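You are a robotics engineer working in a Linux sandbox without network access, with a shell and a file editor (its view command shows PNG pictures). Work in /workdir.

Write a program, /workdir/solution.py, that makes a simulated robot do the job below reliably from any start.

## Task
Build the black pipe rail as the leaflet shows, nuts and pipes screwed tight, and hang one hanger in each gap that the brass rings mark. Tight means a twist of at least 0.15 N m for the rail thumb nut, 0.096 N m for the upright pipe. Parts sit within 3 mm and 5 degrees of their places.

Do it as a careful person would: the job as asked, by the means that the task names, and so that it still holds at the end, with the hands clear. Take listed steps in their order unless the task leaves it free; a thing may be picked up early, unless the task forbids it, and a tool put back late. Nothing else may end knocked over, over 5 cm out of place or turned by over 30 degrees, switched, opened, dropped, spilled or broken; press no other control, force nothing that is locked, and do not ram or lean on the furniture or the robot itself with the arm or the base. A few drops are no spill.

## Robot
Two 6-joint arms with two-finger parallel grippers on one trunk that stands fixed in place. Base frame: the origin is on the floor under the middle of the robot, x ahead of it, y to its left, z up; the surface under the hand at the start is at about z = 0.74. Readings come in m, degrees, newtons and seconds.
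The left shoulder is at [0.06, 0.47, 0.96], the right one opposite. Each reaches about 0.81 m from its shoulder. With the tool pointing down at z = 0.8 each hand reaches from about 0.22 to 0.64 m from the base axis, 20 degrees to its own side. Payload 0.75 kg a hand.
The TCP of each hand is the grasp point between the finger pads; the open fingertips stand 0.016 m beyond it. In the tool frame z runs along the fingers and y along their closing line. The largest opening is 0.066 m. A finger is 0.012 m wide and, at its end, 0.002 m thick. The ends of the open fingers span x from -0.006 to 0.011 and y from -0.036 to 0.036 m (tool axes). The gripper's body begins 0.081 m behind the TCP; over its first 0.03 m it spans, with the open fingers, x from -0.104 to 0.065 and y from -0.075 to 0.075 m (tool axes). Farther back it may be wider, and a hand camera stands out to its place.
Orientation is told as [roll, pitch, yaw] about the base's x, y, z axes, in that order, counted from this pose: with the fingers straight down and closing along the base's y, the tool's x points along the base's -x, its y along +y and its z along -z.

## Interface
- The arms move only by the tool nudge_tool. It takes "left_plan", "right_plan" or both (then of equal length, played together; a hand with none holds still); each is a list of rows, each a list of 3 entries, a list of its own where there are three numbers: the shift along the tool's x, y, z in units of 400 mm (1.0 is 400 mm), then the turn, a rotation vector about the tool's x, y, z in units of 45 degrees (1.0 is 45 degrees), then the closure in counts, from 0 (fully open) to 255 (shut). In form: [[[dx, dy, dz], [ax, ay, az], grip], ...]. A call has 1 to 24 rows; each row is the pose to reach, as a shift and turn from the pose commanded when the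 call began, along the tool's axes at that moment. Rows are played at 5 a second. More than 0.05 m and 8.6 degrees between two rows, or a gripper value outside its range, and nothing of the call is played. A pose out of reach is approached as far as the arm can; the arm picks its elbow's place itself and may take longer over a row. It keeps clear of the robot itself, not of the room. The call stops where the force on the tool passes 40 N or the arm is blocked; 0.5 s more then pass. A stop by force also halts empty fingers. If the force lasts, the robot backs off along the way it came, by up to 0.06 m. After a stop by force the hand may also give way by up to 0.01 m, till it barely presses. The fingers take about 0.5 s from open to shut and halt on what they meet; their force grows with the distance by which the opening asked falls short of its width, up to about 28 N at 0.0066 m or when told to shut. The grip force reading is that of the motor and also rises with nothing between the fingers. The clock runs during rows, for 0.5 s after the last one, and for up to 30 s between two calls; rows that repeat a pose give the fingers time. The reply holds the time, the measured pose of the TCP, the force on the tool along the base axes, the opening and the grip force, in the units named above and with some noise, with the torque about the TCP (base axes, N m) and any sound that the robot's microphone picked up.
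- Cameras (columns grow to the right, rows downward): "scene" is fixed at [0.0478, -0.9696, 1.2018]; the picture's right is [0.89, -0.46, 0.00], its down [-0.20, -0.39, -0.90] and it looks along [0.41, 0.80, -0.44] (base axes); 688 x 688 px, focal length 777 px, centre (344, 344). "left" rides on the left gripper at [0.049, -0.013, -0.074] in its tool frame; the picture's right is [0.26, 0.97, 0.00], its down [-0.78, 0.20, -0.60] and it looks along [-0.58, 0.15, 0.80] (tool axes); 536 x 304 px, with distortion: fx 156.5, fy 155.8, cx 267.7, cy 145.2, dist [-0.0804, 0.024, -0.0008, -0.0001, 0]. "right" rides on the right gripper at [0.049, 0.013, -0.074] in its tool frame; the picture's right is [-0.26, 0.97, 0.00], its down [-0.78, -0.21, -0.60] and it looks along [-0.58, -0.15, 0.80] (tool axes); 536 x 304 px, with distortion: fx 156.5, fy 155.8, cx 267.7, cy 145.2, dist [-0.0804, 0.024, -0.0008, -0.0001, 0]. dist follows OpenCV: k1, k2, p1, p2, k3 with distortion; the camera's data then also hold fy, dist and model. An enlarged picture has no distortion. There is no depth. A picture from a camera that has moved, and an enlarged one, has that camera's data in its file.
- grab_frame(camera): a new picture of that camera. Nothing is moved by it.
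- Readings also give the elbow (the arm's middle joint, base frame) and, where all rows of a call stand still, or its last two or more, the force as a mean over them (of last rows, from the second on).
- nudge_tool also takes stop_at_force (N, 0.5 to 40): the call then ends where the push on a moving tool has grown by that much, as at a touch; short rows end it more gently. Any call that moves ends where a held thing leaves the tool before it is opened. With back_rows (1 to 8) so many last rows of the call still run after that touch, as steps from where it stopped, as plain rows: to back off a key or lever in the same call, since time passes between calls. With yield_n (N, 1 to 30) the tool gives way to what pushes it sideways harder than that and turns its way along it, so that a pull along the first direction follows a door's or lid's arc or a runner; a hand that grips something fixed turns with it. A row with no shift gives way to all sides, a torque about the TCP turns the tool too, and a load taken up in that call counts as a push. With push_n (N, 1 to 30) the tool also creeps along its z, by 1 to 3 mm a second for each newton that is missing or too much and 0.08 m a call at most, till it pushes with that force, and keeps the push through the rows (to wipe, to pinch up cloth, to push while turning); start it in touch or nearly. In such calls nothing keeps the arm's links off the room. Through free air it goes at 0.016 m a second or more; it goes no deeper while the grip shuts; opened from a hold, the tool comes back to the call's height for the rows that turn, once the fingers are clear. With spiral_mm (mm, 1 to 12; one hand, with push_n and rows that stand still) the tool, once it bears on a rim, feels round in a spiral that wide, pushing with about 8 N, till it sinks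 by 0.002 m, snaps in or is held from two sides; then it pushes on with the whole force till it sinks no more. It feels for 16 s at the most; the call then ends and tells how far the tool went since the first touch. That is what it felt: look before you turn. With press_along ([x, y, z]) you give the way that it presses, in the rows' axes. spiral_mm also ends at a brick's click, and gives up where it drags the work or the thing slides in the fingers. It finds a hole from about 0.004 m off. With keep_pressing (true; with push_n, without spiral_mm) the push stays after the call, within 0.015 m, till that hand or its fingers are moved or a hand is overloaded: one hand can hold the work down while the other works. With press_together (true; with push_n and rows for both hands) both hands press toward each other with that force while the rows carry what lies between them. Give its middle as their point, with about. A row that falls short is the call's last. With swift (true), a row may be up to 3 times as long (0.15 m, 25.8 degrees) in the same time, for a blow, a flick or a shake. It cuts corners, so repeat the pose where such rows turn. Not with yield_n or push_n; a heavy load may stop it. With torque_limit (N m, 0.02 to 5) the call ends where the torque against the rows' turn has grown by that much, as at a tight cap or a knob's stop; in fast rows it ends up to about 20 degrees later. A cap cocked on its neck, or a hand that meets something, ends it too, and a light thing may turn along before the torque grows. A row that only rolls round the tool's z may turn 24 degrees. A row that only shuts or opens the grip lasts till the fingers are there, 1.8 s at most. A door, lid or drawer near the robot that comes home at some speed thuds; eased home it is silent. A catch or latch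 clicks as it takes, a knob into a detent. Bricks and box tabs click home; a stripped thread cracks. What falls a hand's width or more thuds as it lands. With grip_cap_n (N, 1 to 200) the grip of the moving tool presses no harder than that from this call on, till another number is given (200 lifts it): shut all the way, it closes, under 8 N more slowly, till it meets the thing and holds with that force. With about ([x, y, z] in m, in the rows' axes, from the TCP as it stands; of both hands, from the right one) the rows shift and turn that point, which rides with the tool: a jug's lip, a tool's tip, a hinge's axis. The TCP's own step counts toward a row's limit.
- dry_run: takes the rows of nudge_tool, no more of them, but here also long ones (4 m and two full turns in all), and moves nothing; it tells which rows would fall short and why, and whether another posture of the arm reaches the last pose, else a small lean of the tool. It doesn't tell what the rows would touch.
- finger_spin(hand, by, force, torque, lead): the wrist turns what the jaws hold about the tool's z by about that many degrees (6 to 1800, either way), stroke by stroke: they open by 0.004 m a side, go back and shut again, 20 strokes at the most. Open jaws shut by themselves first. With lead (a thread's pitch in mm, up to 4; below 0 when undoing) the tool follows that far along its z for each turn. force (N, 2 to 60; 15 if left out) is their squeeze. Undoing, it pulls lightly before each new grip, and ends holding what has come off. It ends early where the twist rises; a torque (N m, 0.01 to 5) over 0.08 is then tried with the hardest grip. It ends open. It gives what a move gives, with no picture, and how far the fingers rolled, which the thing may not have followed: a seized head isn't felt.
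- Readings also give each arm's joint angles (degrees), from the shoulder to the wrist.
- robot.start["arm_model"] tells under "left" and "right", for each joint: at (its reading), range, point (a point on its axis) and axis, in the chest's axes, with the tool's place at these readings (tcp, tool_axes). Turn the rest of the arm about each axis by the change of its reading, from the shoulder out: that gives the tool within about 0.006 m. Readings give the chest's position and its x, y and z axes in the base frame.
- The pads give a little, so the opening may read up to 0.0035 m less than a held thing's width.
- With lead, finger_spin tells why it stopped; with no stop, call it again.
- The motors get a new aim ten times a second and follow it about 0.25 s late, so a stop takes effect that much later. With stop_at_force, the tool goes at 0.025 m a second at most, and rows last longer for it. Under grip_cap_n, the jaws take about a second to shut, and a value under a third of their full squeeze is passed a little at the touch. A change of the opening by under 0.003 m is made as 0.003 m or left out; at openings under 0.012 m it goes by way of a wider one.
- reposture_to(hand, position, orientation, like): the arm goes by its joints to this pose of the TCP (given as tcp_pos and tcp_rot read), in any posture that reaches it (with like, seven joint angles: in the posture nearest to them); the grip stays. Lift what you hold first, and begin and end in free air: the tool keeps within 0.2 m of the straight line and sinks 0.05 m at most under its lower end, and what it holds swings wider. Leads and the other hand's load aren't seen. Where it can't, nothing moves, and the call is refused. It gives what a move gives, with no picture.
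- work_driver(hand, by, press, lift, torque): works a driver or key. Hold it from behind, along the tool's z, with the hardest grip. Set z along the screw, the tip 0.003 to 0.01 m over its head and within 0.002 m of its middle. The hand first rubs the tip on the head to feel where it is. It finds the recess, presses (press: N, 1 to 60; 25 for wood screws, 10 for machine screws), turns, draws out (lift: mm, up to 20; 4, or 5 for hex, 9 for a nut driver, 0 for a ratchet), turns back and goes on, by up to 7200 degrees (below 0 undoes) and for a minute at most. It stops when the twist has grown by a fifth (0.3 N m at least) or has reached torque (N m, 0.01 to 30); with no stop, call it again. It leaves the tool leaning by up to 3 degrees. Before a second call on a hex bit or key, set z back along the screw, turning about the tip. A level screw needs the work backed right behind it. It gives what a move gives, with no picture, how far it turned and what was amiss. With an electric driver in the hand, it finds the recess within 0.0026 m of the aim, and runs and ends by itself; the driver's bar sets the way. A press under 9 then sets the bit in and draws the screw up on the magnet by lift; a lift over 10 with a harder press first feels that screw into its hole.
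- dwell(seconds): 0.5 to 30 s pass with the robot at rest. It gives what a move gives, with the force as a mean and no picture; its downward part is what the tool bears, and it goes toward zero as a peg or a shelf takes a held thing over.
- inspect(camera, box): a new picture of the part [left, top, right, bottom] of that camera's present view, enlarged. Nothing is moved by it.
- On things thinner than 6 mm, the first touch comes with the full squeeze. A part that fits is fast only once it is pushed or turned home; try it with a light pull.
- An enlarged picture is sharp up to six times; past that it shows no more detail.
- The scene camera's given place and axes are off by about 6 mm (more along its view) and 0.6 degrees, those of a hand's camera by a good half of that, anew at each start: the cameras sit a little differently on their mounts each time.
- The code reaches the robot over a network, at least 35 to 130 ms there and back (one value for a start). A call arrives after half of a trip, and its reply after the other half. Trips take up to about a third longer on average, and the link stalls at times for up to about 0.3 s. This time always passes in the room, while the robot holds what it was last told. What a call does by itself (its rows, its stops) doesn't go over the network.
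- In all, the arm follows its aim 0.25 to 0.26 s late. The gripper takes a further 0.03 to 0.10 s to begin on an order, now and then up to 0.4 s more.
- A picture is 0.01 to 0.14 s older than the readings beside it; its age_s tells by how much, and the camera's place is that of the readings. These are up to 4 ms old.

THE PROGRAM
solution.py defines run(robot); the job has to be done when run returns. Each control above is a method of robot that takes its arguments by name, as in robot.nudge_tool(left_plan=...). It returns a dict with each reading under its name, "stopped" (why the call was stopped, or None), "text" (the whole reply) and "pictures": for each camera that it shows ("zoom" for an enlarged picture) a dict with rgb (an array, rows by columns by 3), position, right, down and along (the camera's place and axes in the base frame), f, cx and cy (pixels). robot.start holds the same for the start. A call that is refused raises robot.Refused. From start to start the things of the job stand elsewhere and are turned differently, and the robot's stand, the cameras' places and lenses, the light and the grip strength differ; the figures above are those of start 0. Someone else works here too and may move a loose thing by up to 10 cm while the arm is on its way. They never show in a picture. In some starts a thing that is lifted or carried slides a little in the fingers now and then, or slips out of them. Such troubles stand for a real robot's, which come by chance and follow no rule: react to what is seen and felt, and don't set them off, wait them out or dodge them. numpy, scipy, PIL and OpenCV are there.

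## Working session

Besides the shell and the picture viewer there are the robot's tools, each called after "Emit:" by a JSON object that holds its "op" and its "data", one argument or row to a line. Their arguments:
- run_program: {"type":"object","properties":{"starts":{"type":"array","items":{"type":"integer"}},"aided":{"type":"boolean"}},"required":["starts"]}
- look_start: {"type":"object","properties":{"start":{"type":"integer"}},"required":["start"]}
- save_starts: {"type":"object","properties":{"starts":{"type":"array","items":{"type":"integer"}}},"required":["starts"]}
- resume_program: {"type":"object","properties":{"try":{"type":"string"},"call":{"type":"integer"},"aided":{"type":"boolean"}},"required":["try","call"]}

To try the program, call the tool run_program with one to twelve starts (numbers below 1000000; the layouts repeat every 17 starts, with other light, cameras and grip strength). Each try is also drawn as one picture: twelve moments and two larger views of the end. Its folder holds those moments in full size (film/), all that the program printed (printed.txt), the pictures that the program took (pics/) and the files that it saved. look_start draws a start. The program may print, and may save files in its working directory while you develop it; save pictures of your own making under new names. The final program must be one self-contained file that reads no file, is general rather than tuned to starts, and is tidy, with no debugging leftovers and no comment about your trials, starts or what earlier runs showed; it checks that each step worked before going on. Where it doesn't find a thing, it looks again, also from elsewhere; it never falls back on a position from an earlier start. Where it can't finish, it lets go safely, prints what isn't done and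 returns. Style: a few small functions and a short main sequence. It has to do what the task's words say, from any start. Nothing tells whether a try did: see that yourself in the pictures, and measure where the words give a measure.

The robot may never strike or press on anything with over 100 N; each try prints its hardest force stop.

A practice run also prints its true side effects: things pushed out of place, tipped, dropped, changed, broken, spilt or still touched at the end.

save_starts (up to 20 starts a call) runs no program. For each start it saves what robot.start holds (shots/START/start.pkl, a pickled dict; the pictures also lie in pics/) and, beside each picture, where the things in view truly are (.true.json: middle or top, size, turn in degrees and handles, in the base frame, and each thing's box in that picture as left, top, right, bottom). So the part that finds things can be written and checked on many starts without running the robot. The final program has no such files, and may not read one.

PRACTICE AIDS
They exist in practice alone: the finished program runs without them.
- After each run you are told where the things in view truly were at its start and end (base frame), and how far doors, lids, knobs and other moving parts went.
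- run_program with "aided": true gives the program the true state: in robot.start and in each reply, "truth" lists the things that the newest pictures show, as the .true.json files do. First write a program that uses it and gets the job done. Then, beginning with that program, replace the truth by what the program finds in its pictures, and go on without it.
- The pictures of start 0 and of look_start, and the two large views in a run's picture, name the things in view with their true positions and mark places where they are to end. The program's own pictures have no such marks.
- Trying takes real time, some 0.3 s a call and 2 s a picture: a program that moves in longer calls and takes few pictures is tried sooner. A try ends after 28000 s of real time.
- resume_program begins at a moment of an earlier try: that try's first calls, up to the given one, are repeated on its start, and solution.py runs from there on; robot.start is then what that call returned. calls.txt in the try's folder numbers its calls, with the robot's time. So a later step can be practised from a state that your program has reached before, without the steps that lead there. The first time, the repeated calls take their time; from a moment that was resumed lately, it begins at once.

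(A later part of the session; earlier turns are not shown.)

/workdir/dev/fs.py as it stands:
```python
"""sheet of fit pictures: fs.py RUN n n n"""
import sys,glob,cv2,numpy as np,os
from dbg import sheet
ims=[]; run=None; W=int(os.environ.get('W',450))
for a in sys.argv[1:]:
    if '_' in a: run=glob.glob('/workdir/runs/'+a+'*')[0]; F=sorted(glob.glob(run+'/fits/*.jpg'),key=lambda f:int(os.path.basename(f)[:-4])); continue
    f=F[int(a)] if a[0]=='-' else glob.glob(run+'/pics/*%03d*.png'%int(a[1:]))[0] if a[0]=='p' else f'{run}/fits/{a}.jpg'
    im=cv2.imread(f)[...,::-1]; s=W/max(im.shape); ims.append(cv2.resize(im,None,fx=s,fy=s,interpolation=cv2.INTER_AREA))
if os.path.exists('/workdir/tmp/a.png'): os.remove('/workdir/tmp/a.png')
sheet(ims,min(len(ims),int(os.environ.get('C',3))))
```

Emit:
{"op": "run_program", "data": {
  "starts": [144,145,146]
}}

```text
start 144: the program ran to its end; ended at 2238 s after 1670 calls; force stops 1, the hardest at 51 N; side effects: rail brace is still touched; picture: runs/041_start144/film.png
truly, at the start (base frame, m): oak base middle [0.409, -0.084, 0.761], turned 9.0 degrees; pipe flange middle [0.364, -0.406, 0.752], turned -90.0 degrees; brass collar middle [0.505, -0.335, 0.75], turned -36.0 degrees; pipe flange middle [0.365, -0.498, 0.752], turned -90.0 degrees; brass collar middle [0.449, -0.471, 0.754], turned -34.0 degrees; oak brace middle [0.413, -0.57, 0.763], turned 0.0 degrees; top rail middle [0.399, 0.326, 0.763], turned 23.0 degrees; small hanger middle [0.292, 0.145, 0.796], turned -4.0 degrees; small hanger middle [0.326, 0.143, 0.796], turned -4.0 degrees; small hanger middle [0.36, 0.14, 0.796], turned -4.0 degrees; small hanger middle [0.394, 0.138, 0.796], turned -4.0 degrees; small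 hanger middle [0.428, 0.136, 0.796], turned -4.0 degrees; small hanger middle [0.462, 0.133, 0.796], turned -4.0 degrees; rail thumb nut middle [0.287, -0.388, 0.754], turned -90.0 degrees; rail thumb nut middle [0.287, -0.431, 0.754], turned -90.0 degrees; upright pipe middle [0.527, -0.405, 0.819], turned -90.0 degrees
truly, at the end (base frame, m): oak base middle [0.407, -0.203, 0.761], turned 3.0 degrees; pipe flange middle [0.532, -0.196, 0.77], turned -176.0 degrees; brass collar middle [0.532, -0.197, 0.789], turned -60.0 degrees; pipe flange middle [0.282, -0.209, 0.77], turned 3.0 degrees; brass collar middle [0.282, -0.209, 0.789], turned 58.0 degrees; oak brace middle [0.404, -0.294, 1.009], turned 105.0 degrees; top rail middle [0.399, 0.326, 0.763], turned 23.0 degrees; small hanger middle [0.292, 0.145, 0.796], turned -4.0 degrees; small hanger middle [0.326, 0.143, 0.796], turned -4.0 degrees; small hanger middle [0.36, 0.14, 0.796], turned -4.0 degrees; small hanger middle [0.394, 0.138, 0.796], turned -4.0 degrees; small hanger middle [0.428, 0.136, 0.796], turned -4.0 degrees; small hanger middle [0.462, 0.133, 0.796], turned -4.0 degrees; rail thumb nut middle [0.533, -0.225, 0.777], turned -81.0 degrees; rail thumb nut middle [0.28, -0.182, 0.777], turned -86.0 degrees; upright pipe middle [0.532, -0.196, 0.842], turned -67.0 degrees
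FAILED 12 the brace

start 145: the program ran to its end; ended at 671 s after 436 calls; force stops 0; side effects: rail flange1 is still touched; picture: runs/041_start145/film.png
truly, at the start (base frame, m): oak base middle [0.378, -0.07, 0.761], turned 26.0 degrees; pipe flange middle [0.326, -0.347, 0.752], turned -89.0 degrees; brass collar middle [0.416, -0.395, 0.754], turned 81.0 degrees; pipe flange middle [0.328, -0.439, 0.752], turned -89.0 degrees; brass collar middle [0.448, -0.321, 0.754], turned -53.0 degrees; oak brace middle [0.377, -0.51, 0.763], turned 1.0 degrees; top rail middle [0.37, 0.313, 0.765], turned 0.0 degrees; small hanger middle [0.245, 0.195, 0.796], turned 0.0 degrees; small hanger middle [0.279, 0.195, 0.796], turned 0.0 degrees; small hanger middle [0.313, 0.195, 0.796], turned 0.0 degrees; small hanger middle [0.347, 0.195, 0.796], turned 0.0 degrees; small hanger middle [0.381, 0.195, 0.796], turned 0.0 degrees; small hanger middle [0.415, 0.195, 0.796], turned 0.0 degrees; rail thumb nut middle [0.223, -0.252, 0.75], turned -121.0 degrees; rail thumb nut middle [0.231, -0.344, 0.754], turned -100.0 degrees; upright pipe middle [0.489, -0.344, 0.819], turned -89.0 degrees
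truly, at the end (base frame, m): oak base middle [0.359, -0.205, 0.761], turned -3.0 degrees; pipe flange middle [0.484, -0.212, 0.77], turned 177.0 degrees; brass collar middle [0.416, -0.395, 0.754], turned 81.0 degrees; pipe flange middle [0.391, -0.302, 1.002], turned -89.0 degrees; brass collar middle [0.448, -0.321, 0.754], turned -53.0 degrees; oak brace middle [0.377, -0.51, 0.763], turned 1.0 degrees; top rail middle [0.37, 0.313, 0.765], turned 0.0 degrees; small hanger middle [0.245, 0.195, 0.796], turned 0.0 degrees; small hanger middle [0.279, 0.195, 0.796], turned 0.0 degrees; small hanger middle [0.313, 0.195, 0.796], turned 0.0 degrees; small hanger middle [0.347, 0.195, 0.796], turned 0.0 degrees; small hanger middle [0.381, 0.195, 0.796], turned 0.0 degrees; small hanger middle [0.415, 0.195, 0.796], turned 0.0 degrees; rail thumb nut middle [0.356, -0.23, 0.772], turned 99.0 degrees; rail thumb nut middle [0.231, -0.344, 0.754], turned -100.0 degrees; upright pipe middle [0.489, -0.344, 0.819], turned -89.0 degrees
FAILED 3 a flange

start 146: the program ran to its end; ended at 1819 s after 1474 calls; force stops 0; side effects: none; picture: runs/041_start146/film.png
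truly, at the start (base frame, m): oak base middle [0.416, -0.201, 0.761], turned -179.0 degrees; pipe flange middle [0.372, -0.45, 0.752], turned -90.0 degrees; brass collar middle [0.495, -0.448, 0.754], turned -176.0 degrees; pipe flange middle [0.372, -0.542, 0.752], turned -90.0 degrees; brass collar middle [0.472, -0.5, 0.754], turned 42.0 degrees; oak brace middle [0.42, -0.614, 0.763], turned 0.0 degrees; top rail middle [0.414, 0.225, 0.765], turned 3.0 degrees; small hanger middle [0.296, 0.101, 0.796], turned 3.0 degrees; small hanger middle [0.33, 0.103, 0.796], turned 3.0 degrees; small hanger middle [0.364, 0.104, 0.796], turned 3.0 degrees; small hanger middle [0.398, 0.106, 0.796], turned 3.0 degrees; small hanger middle [0.432, 0.108, 0.796], turned 3.0 degrees; small hanger middle [0.465, 0.11, 0.796], turned 3.0 degrees; rail thumb nut middle [0.295, -0.381, 0.75], turned -72.0 degrees; rail thumb nut middle [0.297, -0.331, 0.75], turned 135.0 degrees; upright pipe middle [0.535, -0.45, 0.819], turned -90.0 degrees
truly, at the end (base frame, m): oak base middle [0.342, -0.238, 0.76], turned 179.0 degrees; pipe flange middle [0.467, -0.241, 0.77], turned 179.0 degrees; brass collar middle [0.493, -0.445, 0.754], turned -177.0 degrees; pipe flange middle [0.218, -0.236, 0.768], turned -1.0 degrees; brass collar middle [0.469, -0.497, 0.754], turned 41.0 degrees; oak brace middle [0.416, -0.611, 0.763], turned -1.0 degrees; top rail middle [0.414, 0.225, 0.765], turned 3.0 degrees; small hanger middle [0.296, 0.101, 0.796], turned 3.0 degrees; small hanger middle [0.33, 0.103, 0.796], turned 3.0 degrees; small hanger middle [0.364, 0.104, 0.796], turned 3.0 degrees; small hanger middle [0.398, 0.106, 0.796], turned 3.0 degrees; small hanger middle [0.432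, 0.108, 0.796], turned 3.0 degrees; small hanger middle [0.465, 0.11, 0.796], turned 3.0 degrees; rail thumb nut middle [0.467, -0.268, 0.777], turned -24.0 degrees; rail thumb nut middle [0.468, -0.212, 0.777], turned -13.0 degrees; upright pipe middle [0.533, -0.448, 0.819], turned -91.0 degrees
FAILED 7 a thumb nut
```

```bash
cd /workdir; cut -c1-190 runs/041_start144/out.txt | head -150
```

```text
>> 0 finding the base
cal 12 [0.21 0.39 0.67] [-0.55 -0.26  0.57  1.4   0.61  0.24  0.2   1.32  3.82 -0.2   0.01  0.07] [-14.3   3.9   0.1  -0.7]
survey b(406,-569) c(443,-471) c(499,-335) f(358,-405) f(358,-497) n(299,-294) n(280,-430) n(267,-471) n(281,-387) p(523,-405) p(523,-496)
== 00: call 99 t=99 cpu=22 17:21
>> 1 sliding the base within the right hand's reach
base [ 0.41 -0.08] 9 off 0.085 plan 2222222211111
  pulled [-4.  7. -7.] [ 8.2  8.2 -5. ] gap 0.0074 0.0074
base [ 0.41 -0.15] -14 off 0.055 plan 000000
take nut [ 299.2 -294.9  739. ] [ 0.  -0.1 -1.3 -0.2  0.8  0. ] 0.84
  lower 9.6 left -0.8 owed -2.1 dF 0.3 [0.7 0.8 0.1]
  lower 6.8 left 0.8 owed 2.7 dF 9.5 [1.  0.8 0.1]
  pulled [ 2. -1. -5.] [ 5.3  6.8 -2.1] gap 0.0052 0.0053
base [ 0.39 -0.21] 6 off 0.000 plan 
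== 01: call 152 t=179 cpu=33 17:22
>> 2 a flange
take flange [ 359.  -405.2  743.1] [-0.3  0.7 -0.4 -0.3 -0.3  0.3] 0.74
  lower 11.5 left -1.9 owed -1.8 dF -0.5 [0.3 1.9 0.6]
  at [-0.5  0.2 21.7 -0.   0.2 -0.1]
  lower 7.7 left 0.0 owed -0.7 dF -1.0 [1.1 0.  0.3]
  inhand [-0.1 -0.  -0.   0.   0.3 -1.1] 0.69 0.0271
  in [ 0.9  0.6 13.3  0.3  0.1 -1.2]
  lower 14.3 left 0.8 owed 6.5 dF 9.1 [1.1 0.8 0.4]
  in [ 0.2  0.8 -0.5  0.  -0.5  0.3]
flange [ 0.3  0.1 -0.3 -0.   0.4 -0.6] 0.71
== 02: call 197 t=228 cpu=33 17:23
>> 3 a flange
take flange [ 359.  -497.6  743.1] [-0.4  0.4  0.3 -0.   0.  -0.1] 0.75
  lower 12.6 left -0.9 owed -0.4 dF 1.7 [2.6 0.9 0.5]
  inhand [-1.3 -0.4  4.6  0.1  3.9 -0.3] 0.27 0.0271
  at [-0.   0.2 22.4 -0.1 -0.2  0. ]
  lower 8.4 left 6.6 owed 5.2 dF 14.6 [1.3 6.6 0.4]
  ! 225 the right tool went since the first touch: [-0.0009, 0.0041, -0.0206] row 2 (right hand): it sank and bears again, or is held from two sides
  spiral [ 0.9  4.   0.3 -0.5 -0.8 -0.3] [-0.6 -1.9  0.2]
  inhand [-1.7 -0.2  5.2 -0.   5.3  0.4] 0.26 0.0271
  in [ 1.   3.9 -0.1 -0.4 -0.7 -0.4]
flange [ 0.6  0.6 -0.   0.1  0.5  0.4] 0.70
== 03: call 232 t=276 cpu=34 17:23
>> 4 a thumb nut
take nut [ 394.4 -235.4  761. ] [-0.1  0.7  0.   0.3  0.5  0. ] 0.79
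  lower 14.4 left -0.9 owed -1.5 dF -0.4 [2.1 0.9 0.2]
  at [ 0.1 -0.  16.9 -0.2  0.1  0.3]
  lower 7.9 left -0.4 owed -1.2 dF -0.3 [0.6 0.4 0.2]
  in [ 0.2  0.8  7.6 -0.1  0.8 -0. ]
  regrip 0.78 [0.3 0.3 0.2][-0.7 -0.2  6.1] turn 284 0.13 
  regrip 0.80 [0.5 0.2 0.3][-2.6 -2.9  5.2] turn 284 0.14 
  regrip 0.81 [0.8 0.7 0.1][-2.7 -4.1  4.5] turn 285 0.11 
  regrip 0.74 [0.6 0.4 0.2][-2.7 -4.5  3.9] turn 284 0.18 
  regrip 0.74 [0.9 0.2 0.3][-2.5 -5.1  3. ] turn 284 0.15 
  regrip 0.73 [0.9 0.  0.3][-2.6 -5.2  2.2] turn 285 0.1 
  regrip 0.77 [0.8 0.8 0.3][-2.7 -4.8  1.3] turn 284 0.16 
  regrip 0.81 [0.5 0.6 0.3]  ! 355 row 14 T
[-2.6 -5.3  0.5] turn 168 -0.18 [0.41, 0.35, 0.27, 0.22, 0.38, 0.39, 0.36, 0.29]
  regrip 0.76 [0.4 0.2 0.2]  ! 377 row 3 T
[-2.5 -5.7  0.2] turn 11 -0.29 [0.37, 0.25, 0.25, 0.3]
  regrip 0.78 [0.5 0.4 0.1]  ! 394 row 3 T
[-2.4 -5.8  0.1] turn 12 -0.25 [0.38, 0.23, 0.26]
  post [-2.9 -3.4  0.1 -0.   0.  -1. ] 0.67
nut [-0.  -0.4 -0.  -0.4  0.2 -0. ] 0.83
== 04: call 402 t=530 cpu=36 17:28
>> 5 a thumb nut
take nut [ 282.  -386.5  742.4] [ 0.5  0.7 -0.3 -0.3  0.   0. ] 0.77
  lower 13.2 left -1.2 owed -1.9 dF 0.6 [0.4 1.2 0.4]
  inhand [ 0.  -0.6  1.3 -0.9  0.4  0. ] 0.71 0.023
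  at [ 0.5  0.  18.  -0.1  0.1  0.1]
  lower 8.9 left -0.2 owed -2.2 dF -0.4 [1.  0.2 0.3]
  in [-0.5 -0.2  8.2  0.6 -0.1  0. ]
  regrip 0.80 [0.3 0.8 0.1][-0.4 -0.3  5.7] turn 283 0.18 
  regrip 0.82 [0.8 0.9 0.3][-0.5 -0.5  4.9] turn 284 0.11 
  regrip 0.85 [0.8 0.1 0.1][-0.4 -1.5  4.1] turn 284 0.1 
  regrip 0.82 [0.5 0.3 0.3][-0.5 -1.2  3.6] turn 284 0.2 
  regrip 0.80 [0.4 0.  0.2][-0.3 -1.2  2.3] turn 284 0.18 
  regrip 0.76 [0.1 0.1 0.2][-0.4 -1.7  2. ] turn 285 0.08 
  regrip 0.82 [0.5 0.2 0.3][-0.3 -1.9  1.1] turn 285 0.16 
  regrip 0.84 [0.4 0.9 0.3]  ! 533 row 15 T
[-0.5 -1.6  0.2] turn 177 -0.3 [0.19, 0.31, 0.38, 0.41, 0.4, 0.4, 0.16]
  regrip 0.82 [0.2 0.8 0.3]  ! 551 row 3 T
[-0.2 -2.  -0.1] turn 18 -0.21 [0.29, 0.16]
  regrip 0.83 [0.8 0.3 0.3]  ! 564 row 3 T
[-0.1 -2.  -0.2] turn 6 -0.25 [0.39, 0.4, 0.45, 0.39, 0.24, 0.2, 0.32, 0.42]
  post [-0.5 -1.6  0.1 -0.   0.  -0.3] 0.70
nut [-0.  -0.2 -0.1 -0.3  0.2  0. ] 0.81
== 05: call 577 t=786 cpu=38 17:33
>> 6 a thumb nut
take nut [ 281.9 -429.5  742.8] [ 0.9  1.2  0.9 -0.   0.6  0. ] 0.77
  lower 12.2 left -0.4 owed -2.2 dF -0.8 [1.2 0.4 0.2]
  post [ 1.1  1.4 -0.9  0.   0.2  0.1] 0.75
  at [-0.   0.2 18.5 -0.4 -0.2 -0.1]
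  lower 9.5 left -1.3 owed -2.1 dF 3.1 [1.7 1.3 0.6]
  in [-1.6 -0.4  7.2  0.2  0.3  0.1]
  regrip 0.76 [0.6 0.3 0.1][-1.5 -1.8  7.2] turn 283 0.1 
  regrip 0.68 [0.7 0.1 0.2][-1.4 -2.   6.7] turn 283 0.15 
  regrip 0.70 [0.8 0.7 0.1][-1.5 -2.3  5.8] turn 284 0.22 
  regrip 0.73 [0.7 0.3 0.3][-1.6 -2.7  5. ] turn 284 0.08 
  regrip 0.70 [0.6 0.7 0.2][-1.6 -3.1  4. ] turn 284 0.14 
  regrip 0.72 [0.8 0.1 0.2][-1.4 -3.6  3.3] turn 284 0.17 
  regrip 0.75 [0.9 0.3 0.2][-1.6 -4.7  2.3] turn 284 0.16 
  regrip 0.70 [0.7 0.6 0.1]  ! 696 row 14 T
[-1.9 -4.6  1.7] turn 170 -0.15 [0.31, 0.31, 0.39, 0.42, 0.32]
  regrip 0.80 [0.5 0.1 0.3]  ! 713 row 3 T
[-1.1 -3.8  1.4] turn 4 -0.19 [0.24, 0.2, 0.22, 0.21]
  regrip 0.81 [0.3 1.  0.3]  ! 728 row 3 T
[-1.8 -3.5  1.4] turn 12 -0.17 [0.22, 0.26, 0.29, 0.2]
  post [-1.3 -1.8  0.2 -0.   0.2  0.5] 0.69
nut [-0.6 -0.6  0.7 -0.2  0.2  0. ] 0.78
== 06: call 737 t=1022 cpu=40 17:38
>> 7 a thumb nut
take nut [ 267.9 -471.   742.6] [0.3 0.9 0.5 0.5 0.  0. ] 0.82
  lower 12.2 left -0.4 owed -0.8 dF 8.5 [1.3 0.4 0.5]
  inhand [ -0.8   1.1   6.4 -11.8  -3.2   0.2] 0.13 0.0224
  at [ 0.1 -0.  17.6  0.1  0.2  0.2]
  lower 8.6 left 6.5 owed 4.9 dF 14.6 [0.3 6.5 0.4]
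  ! 765 the right tool went since the first touch: [-0.0062, 0.0, -0.0114] row 2 (right hand): it sank and bears again, or is held from two sides
  spiral [ 5.1  1.8  3.9 -1.   0.7 -0.3] [0.2 0.2 2.5]
  inhand [-1.5  5.6 -0.4  3.9  1.2  0. ] 0.20 0.0224
  in [ 5.1  1.7  3.5 -1.1  0.6 -0.3]
  regrip 0.77 [0.6 0.3 0.1][-3.   0.3  6. ] turn 286 0.09 
  regrip 0.72 [0.8 0.4 0.3][-2.9  0.3  5.4] turn 284 0.06 
  regrip 0.77 [0.5 0.5 0.2][-3.1  0.6  4.2] turn 284 0.21 
  regrip 0.73 [0.2 0.3 0.3][-3.   0.4  3.5] turn 283 0.1 
  regrip 0.75 [0.9 0.4 0.4][-2.9  0.1  3.3] turn 284 0.1 
  regrip 0.75 [0.4 0.6 0.1][-2.9  0.6  1.9] turn 284 0.14 
  regrip 0.74 [0.4 0.3 0.3][-3.2  0.3  1.6] turn 285 0.16 
  regrip 0.74 [0.3 0.7 0.2]  ! 861 row 14 T
[-2.8  0.5  0.7] turn 168 -0.18 [0.38, 0.31, 0.26, 0.26, 0.35, 0.43, 0.51]
  regrip 0.84 [0.3 0.  0.1]  ! 880 row 2 T
[-2.9  0.5  0.6] turn 3 -0.17 [0.38, 0.32, 0.3, 0.34, 0.4, 0.35]
  regrip 0.81 [0.8 0.3 0.2]  ! 899 row 11 (right hand): the held thing left the tool
[-2.9  0.6  0.7] turn 129 -0.07 [0.11, 0.16, 0.08, 0.16, 0.13, 0.01, 0.1, 0.22]
TROUBLE call 912 Trouble('the nut is not where it was left') regrip < screw < fit_part
survey b(410,-569) c(448,-469) c(499,-335) n(534,-223) n(280,-233) p(528,-495) p(528,-404)
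  post [ 0.2  1.4  0.7 -0.   0.   0.2] 0.67
nut [-0.2  0.1 -0.8 -0.1  0.5  0. ] 0.79
  regrip 0.84 [0.3 0.7 0.2]  ! 995 row 2 T
[-0.4  0.1 -1. ] turn 5 -0.14 [0.38, 0.17, 0.29, 0.28]
  regrip 0.83 [0.9 0.4 0.2]  ! 1012 row 3 T
[-1.6 -0.5 -0.2] turn 9 -0.2 [0.4, 0.32, 0.3]
  post [-1.4 -0.5 -0.3 -0.1  0.  -0.3] 0.68
nut [-0.2 -0.7  0.2 -0.4  0.1 -0. ] 0.84
== 07: call 1020 t=1411 cpu=62 17:48
>> 8 a pipe
take pipe [ 527.  -405.   743.1] [-1.4 -0.1  1.7 -0.1  0.  -0. ] 0.73
  lower 31.7 left -4.2 owed -2.9 dF -1.1 [3.1 4.2 0.9]
  inhand [ 1.   0.7  0.1  0.  -0.3  0. ] 0.85 0.0161
  at [-0.7  1.4 12.2  0.2  0.2  0. ]
  lower 8.2 left 5.9 owed 11.6 dF 8.5 [0.5 5.9 0.4]
  ! 1064 the right tool went since the first touch: [0.0019, 0.0036, -0.0027]
  spiral [ 4.1  2.3  7.3 -0.5 -0.5 -0.8] [ 3.8 -1.  13. ]
  inhand [-1.6  0.5  3.5  0.2  0.6  0.2] 0.74 0.016
  in [ 2.6  3.  10.6 -0.2  0.2 -0.5]
  inhand [ 0.9 -0.6 -0.3 -0.3 -0.3 -0.2] 0.88 0.0161
```

```bash
cd /workdir; cut -c1-170 runs/041_start144/out.txt | tail -n +151 | grep -v "regrip.*turn 28"; echo ======; cut -c1-170 runs/041_start145/out.txt | tail -n +3
```

```text
  at [-1.3  1.3 12.7  0.2  0.2  0. ]
  lower 8.7 left 5.3 owed 10.6 dF 6.6 [1.6 5.3 0.3]
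  ! 1089 the right tool went since the first touch: [0.0016, 0.0017, -0.0028]
  spiral [ 3.8  2.6  6.5 -0.  -0.9 -0.6] [ 9.8  6.  13.2]
  inhand [-4.6 -0.5  4.4 -0.2  2.5  0.1] 0.69 0.0161
  in [-1.   2.4 10.7 -0.1  1.5 -0.5]
  inhand [ 1.9  2.  -0.5  1.  -0.8 -0.9] 0.86 0.0161
  at [ 0.5 -0.3 12.3 -0.2  0.   0.1]
  lower 8.3 left 5.3 owed 11.0 dF 6.4 [0.4 5.3 0.3]
  ! 1113 the right tool went since the first touch: [-0.0027, -0.003, -0.0018]
  spiral [-4.5 -0.7  7.4  0.7  0.4  1.8] [-10.   -5.4   6. ]
  inhand [-1.7 -0.3  3.2 -0.2  0.7  0. ] 0.80 0.0161
  in [-6.  -1.  10.5  0.5  1.1  1.8]
  inhand [ 1.   0.4 -0.2  0.2 -0.4  0. ] 0.89 0.0161
  at [-0.4 -0.2 12.5 -0.1  0.1 -0. ]
  lower 8.5 left -0.7 owed -2.2 dF 0.3 [0.5 0.7 0.2]
  inhand [-1.7 -0.1  1.  -0.1  0.5 -0. ] 0.84 0.0161
  in [-1.5 -0.8  3.1  0.1  0.5 -0.3]
  ! 1169 row 6 (right hand): the force on the tool passed its limit at 51 N (the readings are from after the stop)
TROUBLE call 1169 Trouble('stopped in row 6 (right hand): the force on the tool passed its limit at 51 N (the readings are from after the stop)') play < arrive < regrip <
survey b(410,-569) c(448,-470) c(499,-335) p(533,-193) p(523,-493)
pipe [ 1.   0.3  2.  -0.  -0.3 -0. ] 0.65
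  regrip 0.82 [0.6 0.8 0.2]  ! 1262 row 19 T
[1.4 0.1 1.8] turn 228 -0.29 [0.33, 0.29, 0.21, 0.31, 0.35, 0.18]
  regrip 0.77 [0.8 0.1 0.3]  ! 1279 row 3 T
[ 0.2 -0.4  0.7] turn 6 -0.26 [0.32, 0.29, 0.24, 0.31, 0.3, 0.27, 0.24, 0.29]
  regrip 0.79 [0.4 0.2 0.4]  ! 1298 row 3 T
[-0.5 -0.7  0.5] turn 7 -0.24 [0.32, 0.26, 0.24, 0.28, 0.32, 0.26, 0.26, 0.29]
pipe [ 0.2  0.3  0.9  0.1  0.1 -0. ] 0.81
== 08: call 1311 t=1816 cpu=81 17:57
>> 9 a pipe
take pipe [ 525.6 -494.6  742. ] [ 1.8 -0.8  0.5 -0.1  0.7 -0. ] 0.63
  lower 33.8 left -1.0 owed 0.0 dF -0.7 [1.  1.  0.4]
  inhand [ 4.2 -0.1  1.4 -0.2 -1.4 -0.1] 0.86 0.0161
  at [-0.2 -0.2 11.6  0.1  0.1 -0. ]
  lower 7.6 left -0.5 owed -1.1 dF 0.4 [0.8 0.5 0.3]
  inhand [ 1.7 -0.2 -0.  -0.  -0.7  0. ] 0.77 0.0161
  in [ 2.3 -1.5  3.2 -0.3 -0.6  0.1]
  regrip 0.80 [0.5 0.4 0.1]  ! 1390 row 18 T
[ 1.4 -0.3  1.6] turn 215 -0.23 [0.31, 0.33, 0.25, 0.25, 0.27, 0.36, 0.27, 0.25]
  regrip 0.80 [0.6 0.1 0.2]  ! 1410 row 3 T
[ 0.3 -1.1  0.3] turn 6 -0.27 [0.26, 0.31, 0.29, 0.35, 0.34, 0.24, 0.31, 0.33]
  regrip 0.78 [0.3 0.5 0.3]  ! 1429 row 2 T
[ 0.3 -1.1  0.1] turn 4 -0.27 [0.28, 0.25, 0.27, 0.35, 0.25, 0.26, 0.31, 0.34]
  post [-0.5 -1.3  0.3 -0.   0.   0.1] 0.61
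pipe [ 1.   0.8  0.2  0.3  0.1 -0. ] 0.79
== 09: call 1442 t=1983 cpu=83 18:01
>> 10 a collar
take collar [ 500.1 -334.6  739.3] [ 0.6  0.8  0.4 -0.2  0.2  0. ] 0.89
  lower 8.8 left -0.1 owed 0.2 dF 2.3 [1.1 0.1 0.1]
  at [  0.2  -0.4 140.4  -0.1   0.    0.1]
  lower 8.4 left 3.5 owed 9.1 dF -4.8 [0.5 3.5 0.2]
  in [  0.1  -0.6 135.    0.   -0.2   0.1]
  lower 90.0 left 46.7 owed 9.2 dF 5.9 [ 0.5 46.7  0.2]
  in [ 0.5 -0.5 95.8  0.3 -0.4  0.2]
  lower 50.8 left -1.4 owed -0.1 dF -0.4 [0.1 1.4 0.4]
  inhand [ 0.   0.   0.   0.  -0.2 -0. ] 0.58 0.024
  in [ 0.3 -0.3 42.5  0.3 -0.1 -0.3]
collar [ 0.2 -0.6 -0.1 -0.3 -0.4 -0. ] 0.88
== 10: call 1511 t=2046 cpu=85 18:02
>> 11 a collar
take collar [ 449.2 -467.1  742.8] [ 0.7  3.3 -0.4 -0.3  0.3  0. ] 0.86
  lower 12.7 left -1.9 owed -1.7 dF -0.4 [1.4 1.9 0.3]
  at [ -0.3  -0.6 140.9   0.   -0.    0.3]
  lower 8.9 left -2.3 owed -2.3 dF -1.0 [0.7 2.3 0.2]
  in [ -0.2  -0.1 129.2   0.   -0.1  -0.1]
  lower 84.2 left -0.2 owed 5.4 dF 2.8 [0.1 0.2 0.1]
  in [ 0.1 -0.3 44.7  0.  -0.3 -0.1]
collar [ 0.9  1.7  1.2  2.6 -1.4  0. ] 0.76
== 11: call 1572 t=2105 cpu=87 18:04
>> 12 the brace
take brace [ 413.1 -566.4  756.8] [ 2.5  2.6 -0.3  0.2  0.5  0.5] 0.96
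  lower 18.1 left 2.6 owed 5.3 dF 16.5 [1.7 2.6 0.3]
  inhand [-1.8 -3.1  1.3  0.1 -0.2  0.5] 0.73 0.0432
  at [  0.2  -0.3 121.4   0.1   0.1  -0. ]
  lower 9.4 left -1.3 owed -1.2 dF 1.3 [1.2 1.3 0.1]
  inhand [ 0.9 -0.6 -2.4  0.1  6.3 -0. ] 0.66 0.0432
  in [  0.4  -1.3 107.9   0.    6.2  -0.1]
  inhand [ 3.8  0.2 -0.6 -0.   2.7 -0.1] 0.78 0.0433
  at [ -0.3   0.  120.2  -0.    0.1   0.2]
  lower 8.2 left 6.0 owed 8.3 dF 13.8 [1.6 6.  0.9]
  inhand [-1.6 -0.  -0.4  0.   1.2  0.2] 0.82 0.0433
  in [  0.1   0.9 117.4   0.4   0.3   0.2]
  inhand [-2.3  0.1  0.4  0.2 -0.4 -0.1] 0.77 0.0432
  post [-10.7 -12.7   0.1   0.   -0.   -0.1] 0.33
TROUBLE call 1634 Trouble('the base is not where it was') sight_base < enter < put < fit_part
TROUBLE call 1652 Trouble('the base is not to be seen') find_base < recover
TROUBLE call 1670 Trouble('the base is not to be seen') find_base < recover
FAILED 12 the brace
======
survey b(384,-513) c(423,-396) c(456,-323) f(334,-440) f(333,-348) n(230,-254) n(257,-417) n(258,-461) n(237,-345) p(499,-347) p(501,-437) p(234,-541)
== 00: call 114 t=106 cpu=24 17:21
>> 1 sliding the base within the right hand's reach
base [ 0.39 -0.07] 25 off 0.105 plan 33333333333300
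  pulled [-6. 10. -2.] [ 8.6  9.7 -5.1] gap 0.0067 0.0067
base [ 0.42 -0.13] 6 off 0.066 plan 2222221111
  pulled [-4.  6. -5.] [10.9  8.4 -4.5] gap 0.0064 0.0059
base [ 0.43 -0.18] -13 off 0.051 plan 1111
take nut [ 230.7 -252.9  740. ] [ 0.6  1.3 -0.2 -0.2 -0.6  0. ] 0.73
  lower 11.0 left -0.9 owed -1.5 dF 0.2 [2.5 0.9 0.5]
  lower 7.6 left 0.7 owed -0.7 dF 6.2 [1.  0.7 0.1]
  pulled [-1.  3. -7.] [ 4.6  7.6 -5. ] gap 0.005 0.0053
base [ 0.4  -0.21] -2 off 0.000 plan 
== 01: call 185 t=226 cpu=38 17:23
>> 2 a flange
take flange [ 333.5 -349.3  744.8] [ 0.5  0.2 -0.5  0.2 -0.1 -0.1] 0.68
  lower 11.6 left 0.4 owed -0.7 dF 0.8 [1.3 0.4 0.3]
  inhand [-0.2 -0.8 -3.5 -0.1 -0.1  3.8] 0.73 0.0269
  at [ 0.6 -0.3 21.5 -0.1  0.  -0.1]
  lower 7.5 left -0.4 owed -0.9 dF 0.7 [0.7 0.4 0.2]
  inhand [-0.5 -0.  -0.  -0.   1.9 -0.5] 0.72 0.0269
  in [-0.3  0.7 12.9  0.   1.8 -0.6]
  lower 14.0 left 0.9 owed 9.7 dF 8.6 [0.6 0.9 0.1]
  in [-0.9  0.5 -0.5  0.  -0.2  0. ]
flange [ 0.5 -0.6 -0.7  0.1  0.   0.5] 0.74
== 02: call 233 t=280 cpu=39 17:23
>> 3 a flange
take flange [ 335.  -441.6  745.2] [ 0.7  0.  -0.4  0.1 -0.2 -0.1] 0.70
  lower 11.1 left -1.5 owed -3.1 dF -1.0 [1.4 1.5 0.3]
  inhand [-0.7 -1.  -2.8 -0.1  0.3 -0.2] 0.56 0.0269
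  at [-0.2  0.3 22.7  0.   0.3  0.2]
  lower 8.7 left 5.6 owed 4.0 dF 13.7 [0.9 5.6 0.2]
  ! 266 the right tool went since the first touch: [0.0143, -0.0097, -0.0028]
  spiral [-14.7  10.2  16.9  -0.2  -0.2  -0.1] [ 1.6  4.1 11.1]
  inhand [ 1.   0.1  3.5  0.1 -0.5  0.7] 0.59 0.0263
  in [-13.3  10.1  20.1  -0.2  -0.7   0.6]
  at [-0.  -0.5 23.4  0.1  0.1  0.1]
  lower 9.4 left 6.6 owed 4.2 dF 13.1 [3.5 6.6 0.2]
  ! 283 the right tool went since the first touch: [-0.0033, 0.0025, -0.0004]
  spiral [-0.2 -0.5 20.4 -0.7  1.5 -1.4] [10.3  1.2 10.4]
  inhand [-0.1 -0.  -0.1 -0.2 -0.2  0.2] 0.59 0.0263
  in [-0.3 -0.6 19.9 -1.   1.3 -1.2]
  inhand [-0.1  0.  -0.  -0.1  0.2  0.2] 0.59 0.0263
  post [-10.4  -0.2   0.1  -0.   -0.   -0.6] 0.88
  at [-0.  -0.3 22.8  0.   0.   0. ]
  lower 8.8 left 6.5 owed 4.7 dF 17.1 [1.7 6.5 0.1]
  ! 301 the right tool went since the first touch: [0.0029, -0.004, 0.0002]
  spiral [-1.6  2.9 20.6 -0.6  0.   3.5] [1.1 8.6 5.5]
  in [-1.3  2.9 20.8 -0.4  0.4  3.7]
  inhand [-0.  -0.  -0.   0.  -0.1 -0.4] 0.59 0.0263
  at [-0.4  0.3 23.  -0.2  0.2 -0.2]
  lower 9.0 left 6.5 owed 4.6 dF 18.0 [2.  6.5 0.2]
  ! 315 the right tool went since the first touch: [0.0054, -0.0007, -0.0006]
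  spiral [-7.1  2.1 20.  -1.3  1.4 -1. ] [ 9.7  0.3 10.5]
  in [-6.6  2.2 19.4 -1.5  0.9 -1.3]
  inhand [-0.1 -0.  -0.  -0.   0.2 -0. ] 0.59 0.0263
  post [-5.9 -1.5 -0.1 -0.  -0.1  0.2] 0.93
  at [-0.2 -0.3 21.9  0.1  0.2 -0. ]
  lower 7.9 left 6.6 owed 2.2 dF 9.7 [0.  6.6 0.3]
  ! 334 the right tool went since the first touch: [-0.0031, 0.0014, -0.0007]
  spiral [ 2.8 -1.8 20.2 -1.2  0.7  0.8] [-0.9 -1.4  9.5]
  inhand [-0.2 -0.   0.  -0.1  0.   0.4] 0.58 0.0263
  in [ 2.6 -1.7 19.8 -1.3  0.7  1.3]
  post [-8.4 -0.  -0.  -0.  -0.  -0.7] 0.83
  at [ 0.5 -0.4 23.2  0.1 -0.   0. ]
  lower 9.2 left 6.5 owed 4.3 dF 9.1 [0.7 6.5 0.3]
  ! 354 the right tool went since the first touch: [0.0019, -0.0024, 0.0001]
  spiral [-2.2  1.5 20.6 -0.4  0.6  0.1] [3.5 0.4 8.7]
  in [-1.7  1.6 20.7 -0.2  1.  -0.1]
  inhand [-0.   0.  -0.1  0.   0.1 -0.1] 0.59 0.0263
  post [-1.1  0.1 -0.  -0.  -0.  -0.1] 0.85
  at [ 0.3 -0.2 22.1  0.1 -0.  -0.1]
  lower 8.1 left 6.6 owed 5.5 dF 17.1 [0.9 6.6 0.2]
  ! 372 the right tool went since the first touch: [0.0087, -0.0073, 0.0001]
  spiral [-9.3  6.3 20.7 -0.4  0.2  2.9] [ 1.6  1.8 11.7]
  inhand [ 0.   0.1  0.   0.1 -0.2  0.2] 0.57 0.0263
  in [-9.   6.2 20.6 -0.3  0.1  3.1]
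  at [-0.2  0.7 23.  -0.   0.1 -0.2]
  lower 9.0 left 6.5 owed 4.5 dF 13.1 [0.7 6.5 1.4]
  ! 396 the right tool went since the first touch: [0.0053, -0.0021, -0.0005]
  spiral [-6.1  2.2 19.7 -0.9  1.3 -0.6] [ 9.7 -7.1  8.4]
  inhand [ 0.2 -0.1 -0.  -0.3 -0.1 -0.4] 0.58 0.0263
  in [-5.6  2.2 19.5 -1.1  1.2 -1. ]
TROUBLE call 398 Trouble('the flange does not go in') put < fit_part
TROUBLE call 418 Trouble('the base is not to be seen') find_base < recover
TROUBLE call 436 Trouble('the base is not to be seen') find_base < recover
FAILED 3 a flange
```

```bash
cd /workdir; cut -c1-170 runs/041_start146/out.txt | grep -v "regrip.*turn 28" | tail -n +2
```

```text
cal 9 [0.29 0.55 1.11] [-0.26  0.31 -0.33  0.18 -2.07 -2.56  5.14 -1.68 -9.62  0.14 -0.05  0.69] [-19.   -7.1   0.7   0.7]
survey b(426,-614) c(478,-500) c(502,-448) f(377,-449) f(378,-541) n(303,-331) n(277,-488) n(301,-380) n(300,-559) p(543,-542) p(544,-452)
== 00: call 109 t=98 cpu=22 17:21
>> 1 sliding the base within the right hand's reach
base [ 0.42 -0.2 ] -180 off 0.023 plan 00
  pulled [ 4.  0. -3.] [12.6  6.9 -3.1] gap 0.007 0.0072
base [ 0.39 -0.22] 179 off 0.000 plan 
== 01: call 124 t=122 cpu=29 17:21
>> 2 a flange
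take flange [ 379.1 -449.5  745.8] [-0.2  1.2  0.4 -0.1 -0.3 -0. ] 0.78
  lower 11.0 left -1.4 owed -0.2 dF 0.5 [1.4 1.4 0.3]
  inhand [ 2.1 -1.5 -0.6  0.1  0.   0.1] 0.79 0.027
  at [-0.2 -0.5 22.4 -0.2 -0.1  0. ]
  lower 8.4 left 0.4 owed -1.1 dF -0.2 [0.9 0.4 0.4]
  in [ 0.8  0.8 14.4  0.2 -0.3 -0.3]
  lower 15.3 left 0.7 owed 9.0 dF 6.8 [0.5 0.7 0.2]
  in [ 0.6  1.1 -0.2 -0.1 -0.4  0.5]
flange [-0.5 -0.6 -0.3 -0.1  0.4  0.4] 0.75
== 02: call 175 t=179 cpu=29 17:22
>> 3 a flange
take flange [ 378.9 -543.2  745.7] [ 1.3  0.4 -0.2  0.1  0.4 -0. ] 0.83
  lower 11.2 left -0.4 owed 0.1 dF 0.6 [0.1 0.4 0.1]
  inhand [-1.   0.5 -2.3 -0.1  0.   0.6] 0.75 0.027
  at [ 0.2  0.3 23.1  0.1 -0.2 -0.2]
  lower 9.1 left -0.6 owed -1.6 dF -0.8 [0.8 0.6 0.3]
  inhand [ 0.2  0.1  0.1  0.1 -0.9  0.1] 0.68 0.027
  in [-0.2 -0.9 13.7 -0.1 -0.8  0.3]
  lower 14.7 left 1.6 owed 3.4 dF 10.4 [1.7 1.6 0.4]
  in [0.7 0.2 0.8 0.1 0.3 0. ]
flange [ 0.3  1.   0.1 -0.1  0.4 -0.1] 0.70
== 03: call 219 t=226 cpu=30 17:23
>> 4 a thumb nut
take nut [ 304.9 -330.1  741. ] [ 1.5  1.   0.5 -0.4  0.6 -0. ] 0.82
  lower 9.3 left -0.0 owed -0.6 dF 0.0 [1.1 0.  0.2]
  inhand [ 3.9  4.3 -4.5  8.4 -8.4  0.1] 0.17 0.0229
  at [-0.1  0.1 18.1  0.  -0.1 -0.1]
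  lower 9.1 left -0.4 owed 0.2 dF 0.4 [0.5 0.4 0.2]
  inhand [-1.6  0.9  0.2  0.  -0.3 -0.2] 0.87 0.0229
  in [-1.2  0.7  8.6  0.1 -0.2 -0.3]
  regrip 0.80 [0.2 0.2 0.4]  ! 337 row 15 T
[ 1.5 -2.9  0.1] turn 182 -0.23 [0.34, 0.42, 0.47, 0.52, 0.34]
  regrip 0.62 [0.2 0.7 0.2]  ! 354 row 2 T
[-1.1 -1.9 -0.8] turn 3 -0.23 [0.46, 0.43, 0.32, 0.24, 0.33, 0.52, 0.46, 0.33]
  regrip 0.62 [0.3 0.7 0.1]  ! 374 row 2 T
[-2.8 -4.9 -0.7] turn 3 -0.32 [0.46, 0.48, 0.34, 0.31, 0.33, 0.44, 0.46, 0.31]
  post [-4.1 -4.6  0.3 -0.   0.  -1.3] 0.67
nut [ 1.   0.2 -0.8 -1.  -0.3  0. ] 0.85
== 04: call 387 t=474 cpu=32 17:27
>> 5 a thumb nut
take nut [ 302.7 -380.3  741.3] [ 1.2 -0.1 -0.6 -0.   0.7  0. ] 0.79
  lower 12.3 left 0.9 owed 0.9 dF 9.7 [1.1 0.9 0.3]
  at [-0.7 -0.8 17.  -0.1 -0.   0.1]
  lower 8.0 left -1.7 owed 0.8 dF 0.6 [2.  1.7 0.2]
  inhand [ 0.2 -0.1 -0.8 -0.6  1.4  0.2] 0.71 0.0224
  in [ 2.  -0.3  5.7 -0.8  1.2  0. ]
  regrip 0.81 [0.3 1.  0.3]  ! 531 row 14 T
[-0.6 -4.3 -0.9] turn 171 -0.17 [0.45, 0.53, 0.38, 0.22, 0.28, 0.41, 0.5]
  regrip 0.84 [0.8 0.1 0.2]  ! 551 row 3 T
[-1.6 -5.5 -1.1] turn 6 -0.36 [0.4, 0.57, 0.48, 0.36, 0.3, 0.28, 0.44, 0.41]
  regrip 0.81 [0.1 0.9 0.2]  ! 571 row 3 T
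[-2.2 -7.2 -1. ] turn 15 -0.28 [0.51, 0.46, 0.33, 0.29, 0.26, 0.46, 0.39]
  post [-2.3 -5.5  0.  -0.   0.  -2. ] 0.73
nut [ 0.6  0.7 -1.1 -0.6  0.  -0. ] 0.88
== 05: call 583 t=760 cpu=34 17:33
>> 6 a thumb nut
take nut [ 277.3 -482.3  745.1] [ 0.1  6.3  1.5  0.1  0.2 -0. ] 0.81
  lower 11.9 left 0.4 owed -1.0 dF 0.1 [0.9 0.4 0.3]
  inhand [ 0.3 -0.1 -1.3 -0.1  0.  -0.2] 0.87 0.0224
  at [-0.5  0.5 17.7  0.   0.2  0.1]
  lower 8.7 left 5.7 owed 4.0 dF 11.4 [1.4 5.7 0.5]
  ! 610 the right tool went since the first touch: [0.0013, -0.0015, -0.0092] row 2 (right hand): it sank and bears again, or is held from two sides
  spiral [ 0.2 -0.9  5.  -0.1  0.  -0.2] [-1.1 -1.8  2.5]
  inhand [ 1.5 -0.6 -2.   0.   1.8 -0.1] 0.44 0.0224
  in [ 3.3 -0.4  3.1 -0.1  1.9 -0.2]
  regrip 0.75 [0.4 0.1 0.1]  ! 701 row 15 T
[-8.4 -4.   0.2] turn 173 -0.28 [0.19, 0.2, 0.22, 0.25, 0.23, 0.21, 0.09]
  regrip 0.84 [0.1 0.  0.2]  ! 719 row 2 T
[-9.9 -4.  -0.3] turn 3 -0.11 [0.32, 0.27, 0.28, 0.18, 0.14, 0.19, 0.3, 0.3]
  regrip 0.85 [0.5 0.2 0.1]  ! 738 row 3 T
[-12.2  -6.5  -0.4] turn 11 -0.18 [0.31, 0.26, 0.28, 0.2, 0.15, 0.16, 0.23, 0.32]
  post [-13.2  -8.9   0.4  -0.   -0.1   0.8] 0.36
TROUBLE call 750 Trouble('the base is not where it was') sight_base < part_at < fit_part
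survey b(353,-271) b(421,-610) c(475,-497) c(499,-445) n(249,-197) n(296,-553) p(541,-540) p(542,-449)
nut [-0.5 -0.3 -0.2 -0.5  0.1  0. ] 0.86
  regrip 0.77 [0.7 0.2 0.1]  ! 854 row 2 T
[-1.6 -1.5  0.1] turn 3 -0.07 [0.35, 0.3, 0.16, -0.01, 0.16, 0.24, 0.25, 0.08]
  regrip 0.84 [0.8 0.2 0.1]  ! 874 row 2 T
[-4.8 -2.7 -0.2] turn 5 -0.19 [0.19, 0.07, 0.24, 0.35, 0.22, 0.2]
  post [-6.2 -1.9 -0.2 -0.   0.   0.9] 0.49
nut [-0.6 -4.6 -0.3 -0.3 -0.  -0. ] 0.82
TROUBLE call 885 Trouble('the nut does not sit on its place') fit_part
survey b(349,-275) b(421,-610) c(475,-497) c(499,-445) n(243,-205) n(296,-553) p(540,-540) p(542,-449)
nut [-0.3 -0.2 -0.3 -0.5  0.1 -0. ] 0.83
  regrip 0.77 [0.7 0.1 0.2]  ! 984 row 2 T
[-1.5 -1.4  0.1] turn 3 -0.15 [0.31, 0.16, 0.16, 0.02]
  regrip 0.84 [0.5 0.6 0.3]  ! 1000 row 3 T
[-4.3 -3.9 -0.2] turn 5 -0.25 [0.27, 0.11, 0.33, 0.34, 0.34, 0.29, 0.21, 0.15]
  post [-4.4 -3.6  0.3 -0.2  0.1  1.5] 0.72
nut [-0.3 -0.2 -0.2 -0.3  0.  -0. ] 0.86
== 06: call 1013 t=1252 cpu=70 17:47
>> 7 a thumb nut
take nut [ 298.1 -554.6  745.8] [ 1.8 -1.4  2.4  0.5  0.2 -0. ] 0.80
  lower 13.7 left -0.7 owed -1.7 dF 1.6 [2.  0.7 0.5]
  at [ 0.2 -0.2 17.5 -0.1  0.  -0.1]
  lower 8.5 left 6.6 owed 1.6 dF 11.7 [0.3 6.6 0.2]
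  ! 1041 the right tool went since the first touch: [0.0022, -0.002, -0.0103] row 2 (right hand): it sank and bears again, or is held from two sides
  spiral [-2.7 -0.9  5.  -0.  -0.   0.9] [-0.5  1.2  3.3]
  in [-0.4 -0.9  5.1 -0.4 -0.5  1.1]
  regrip 0.79 [0.8 0.3 0.2]  ! 1137 row 14 T
[-10.9   1.3  -0.1] turn 170 -0.18 [0.3, 0.26, 0.36, 0.36, 0.43, 0.44, 0.31, 0.19]
  regrip 0.84 [0.9 2.4 0.2]  ! 1165 row 2 (right hand): the held thing left the tool
TROUBLE call 1165 Trouble('stopped in row 2 (right hand): the held thing left the tool') play < step < regrip < screw < fit_part
survey b(421,-610) c(475,-497) c(499,-445) n(228,-265) p(541,-540) p(542,-449)
  post [ 0.8  0.8  0.4 -0.   0.   0.2] 0.54
nut [-0.5 -0.6  0.  -0.4  0.3 -0. ] 0.83
  regrip 0.81 [0.9 0.4 0.1]  ! 1265 row 2 T
[-2.1 -1.  -0.5] turn 5 -0.31 [0.37, 0.38, 0.42, 0.54, 0.46, 0.49, 0.41, 0.27]
  regrip 0.87 [0.9 7.2 0.3]TROUBLE call 1292 Trouble('the fingers missed the nut') regrip < screw < fit_part
survey b(421,-610) c(475,-497) c(499,-445) p(540,-540) p(542,-449)
survey b(421,-610) c(475,-497) c(499,-445) n(228,-264) p(540,-540) p(542,-449)
nut [-0.3 -0.  -0.7 -0.5  0.1  0. ] 0.78
  regrip 0.84 [0.5 0.1 0.4]  ! 1447 row 2 T
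[-1.9 -0.3 -1.4] turn 3 -0.22 [0.38, 0.28, 0.27, 0.3, 0.34, 0.45, 0.4, 0.22]
  regrip 0.83 [3.1 9.1 0.4]TROUBLE call 1474 Trouble('the fingers missed the nut') regrip < screw < fit_part
FAILED 7 a thumb nut
```

```bash
cd /workdir; awk '$1>195 && $1<232 || $1>740 && $1<770 || $1>1595' runs/041_start144/fits.txt | tr '\n' ';'; echo; awk '$1>190 && $1<300' runs/041_start145/fits.txt | tr '\n' ';'; echo; awk '$1>219 && $1<250' runs/041_start146/fits.txt | tr '\n' ';'; ls runs/041_start145/pics | wc -l; ls runs/041_start145/pics | tail -8
```

```text
196 208 [ 391.7 -205.8  760.5] 0.71;197 200 [ 516.3 -193.3  761.5] 0.71;203 200 [ 359.  -497.6  743.1] 0.75;217 200 [ 299.9 -178.1  808.7] 0.27;218 408 [ 391.4 -204.8  760.5] 0.79;227 200 [ 265.9 -213.5  766.8] 0.26;231 408 [ 391.4 -204.3  760.8] 0.73;744 136 [ 267.9 -471.   742.6] 0.82;759 136 [ 234.3 -203.3  811.8] 0.13;760 1016 [ 388.9 -209.6  760. ] 0.69;767 136 [ 260.2 -252.6  769.2] 0.20;1596 232 [ 437.4 -164.6  938.8] 0.73;1597 1512 [ 401.7 -202.2  760.2] 0.60;1605 232 [ 402.2 -203.5  906.2] 0.66;1609 232 [ 441.4 -161.6  941.4] 0.78;1610 1512 [ 401.7 -202.3  760.2] 0.68;1628 232 [ 401.7 -201.4  915.8] 0.82;1633 232 [ 437.4 -160.7  945.8] 0.77;1634 1512 [ 391.6 -215.6  760.3] 0.33;
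205 200 [ 565.9 -170.5  802.4] 0.73;206 208 [ 399.5 -205.9  762.3] 0.86;215 200 [ 524.7 -209.9  776.4] 0.72;228 200 [ 525.3 -209.7  763. ] 0.68;232 208 [ 399.4 -205.8  762.7] 0.81;233 200 [ 524.9 -209.8  763.2] 0.74;239 200 [ 335.  -441.6  745.2] 0.70;251 200 [ 313.9 -163.5  803.3] 0.56;252 408 [ 399.8 -205.9  762.3] 0.82;268 200 [ 287.9 -212.8  783.6] 0.59;272 200 [ 326.3 -180.3  804.9] 0.62;273 408 [ 400.7 -206.6  762.1] 0.71;285 200 [ 276.1 -202.6  783.2] 0.59;289 200 [ 300.7 -169.1  804.8] 0.59;290 408 [ 390.3 -206.5  762.2] 0.88;
225 136 [ 304.9 -330.1  741. ] 0.82;236 136 [ 557.2 -239.9  803.6] 0.17;237 608 [ 394.3 -217.2  761.4] 0.72;248
474_zoom.json
474_zoom.png
477_zoom.json
477_zoom.png
480_zoom.json
480_zoom.png
483_zoom.json
483_zoom.png
```

```bash
cd /workdir/dev; W=400 C=3 python fs.py 041_start144 217 759 767 041_start145 251 272 041_start146 236
```

```text
(no output)
```

View /workdir/tmp/a.png

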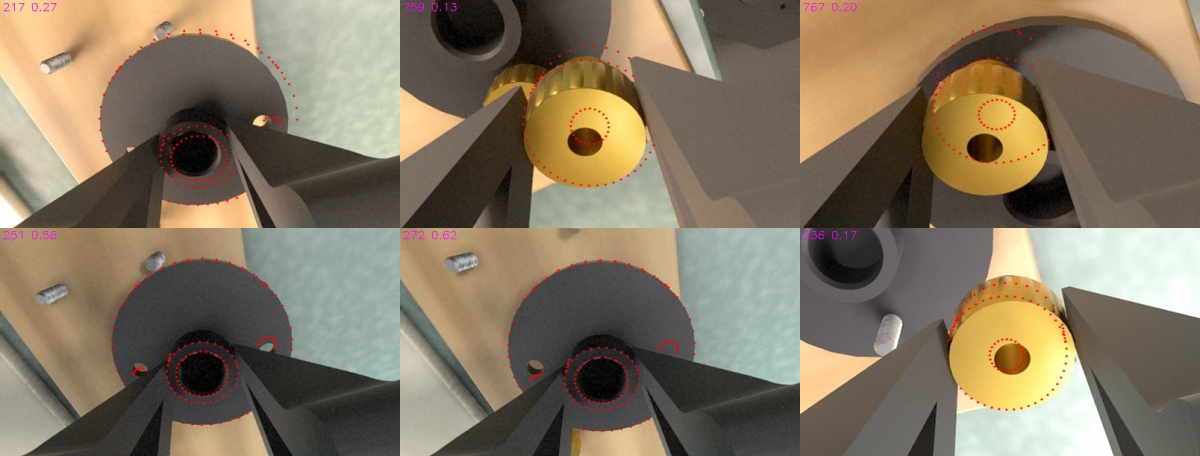

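```bash
cd /workdir/dev; awk '$1>1020 && $1<1140' ../runs/041_start144/fits.txt | tr '\n' ';'; ls ../runs/041_start144/pics | tail -4; W=400 C=3 python fs.py 041_start144 1596 1597 1605 1610 1628 1634
```

```text
1026 52 [ 527.  -405.   743.1] 0.73;1045 52 [ 523.7 -144.8  802. ] 0.85;1046 1152 [ 403.2 -199.8  760.8] 0.82;1066 52 [ 529.6 -190.4  778.7] 0.74;1070 52 [ 521.2 -134.3  797.6] 0.88;1071 1152 [ 403.  -199.5  761.1] 0.79;1091 52 [ 526.2 -191.8  779. ] 0.69;1095 52 [ 527.9 -134.6  791.1] 0.86;1096 1152 [ 403.  -199.6  760.8] 0.80;1115 52 [ 522.5 -196.5  778.5] 0.80;1119 52 [ 529.3 -149.4  796. ] 0.89;1120 1152 [ 403.2 -199.6  760.8] 0.80;1137 52 [ 526.9 -195.1  771.2] 0.84;998_zoom.json
998_zoom.png
999_zoom.json
999_zoom.png
```

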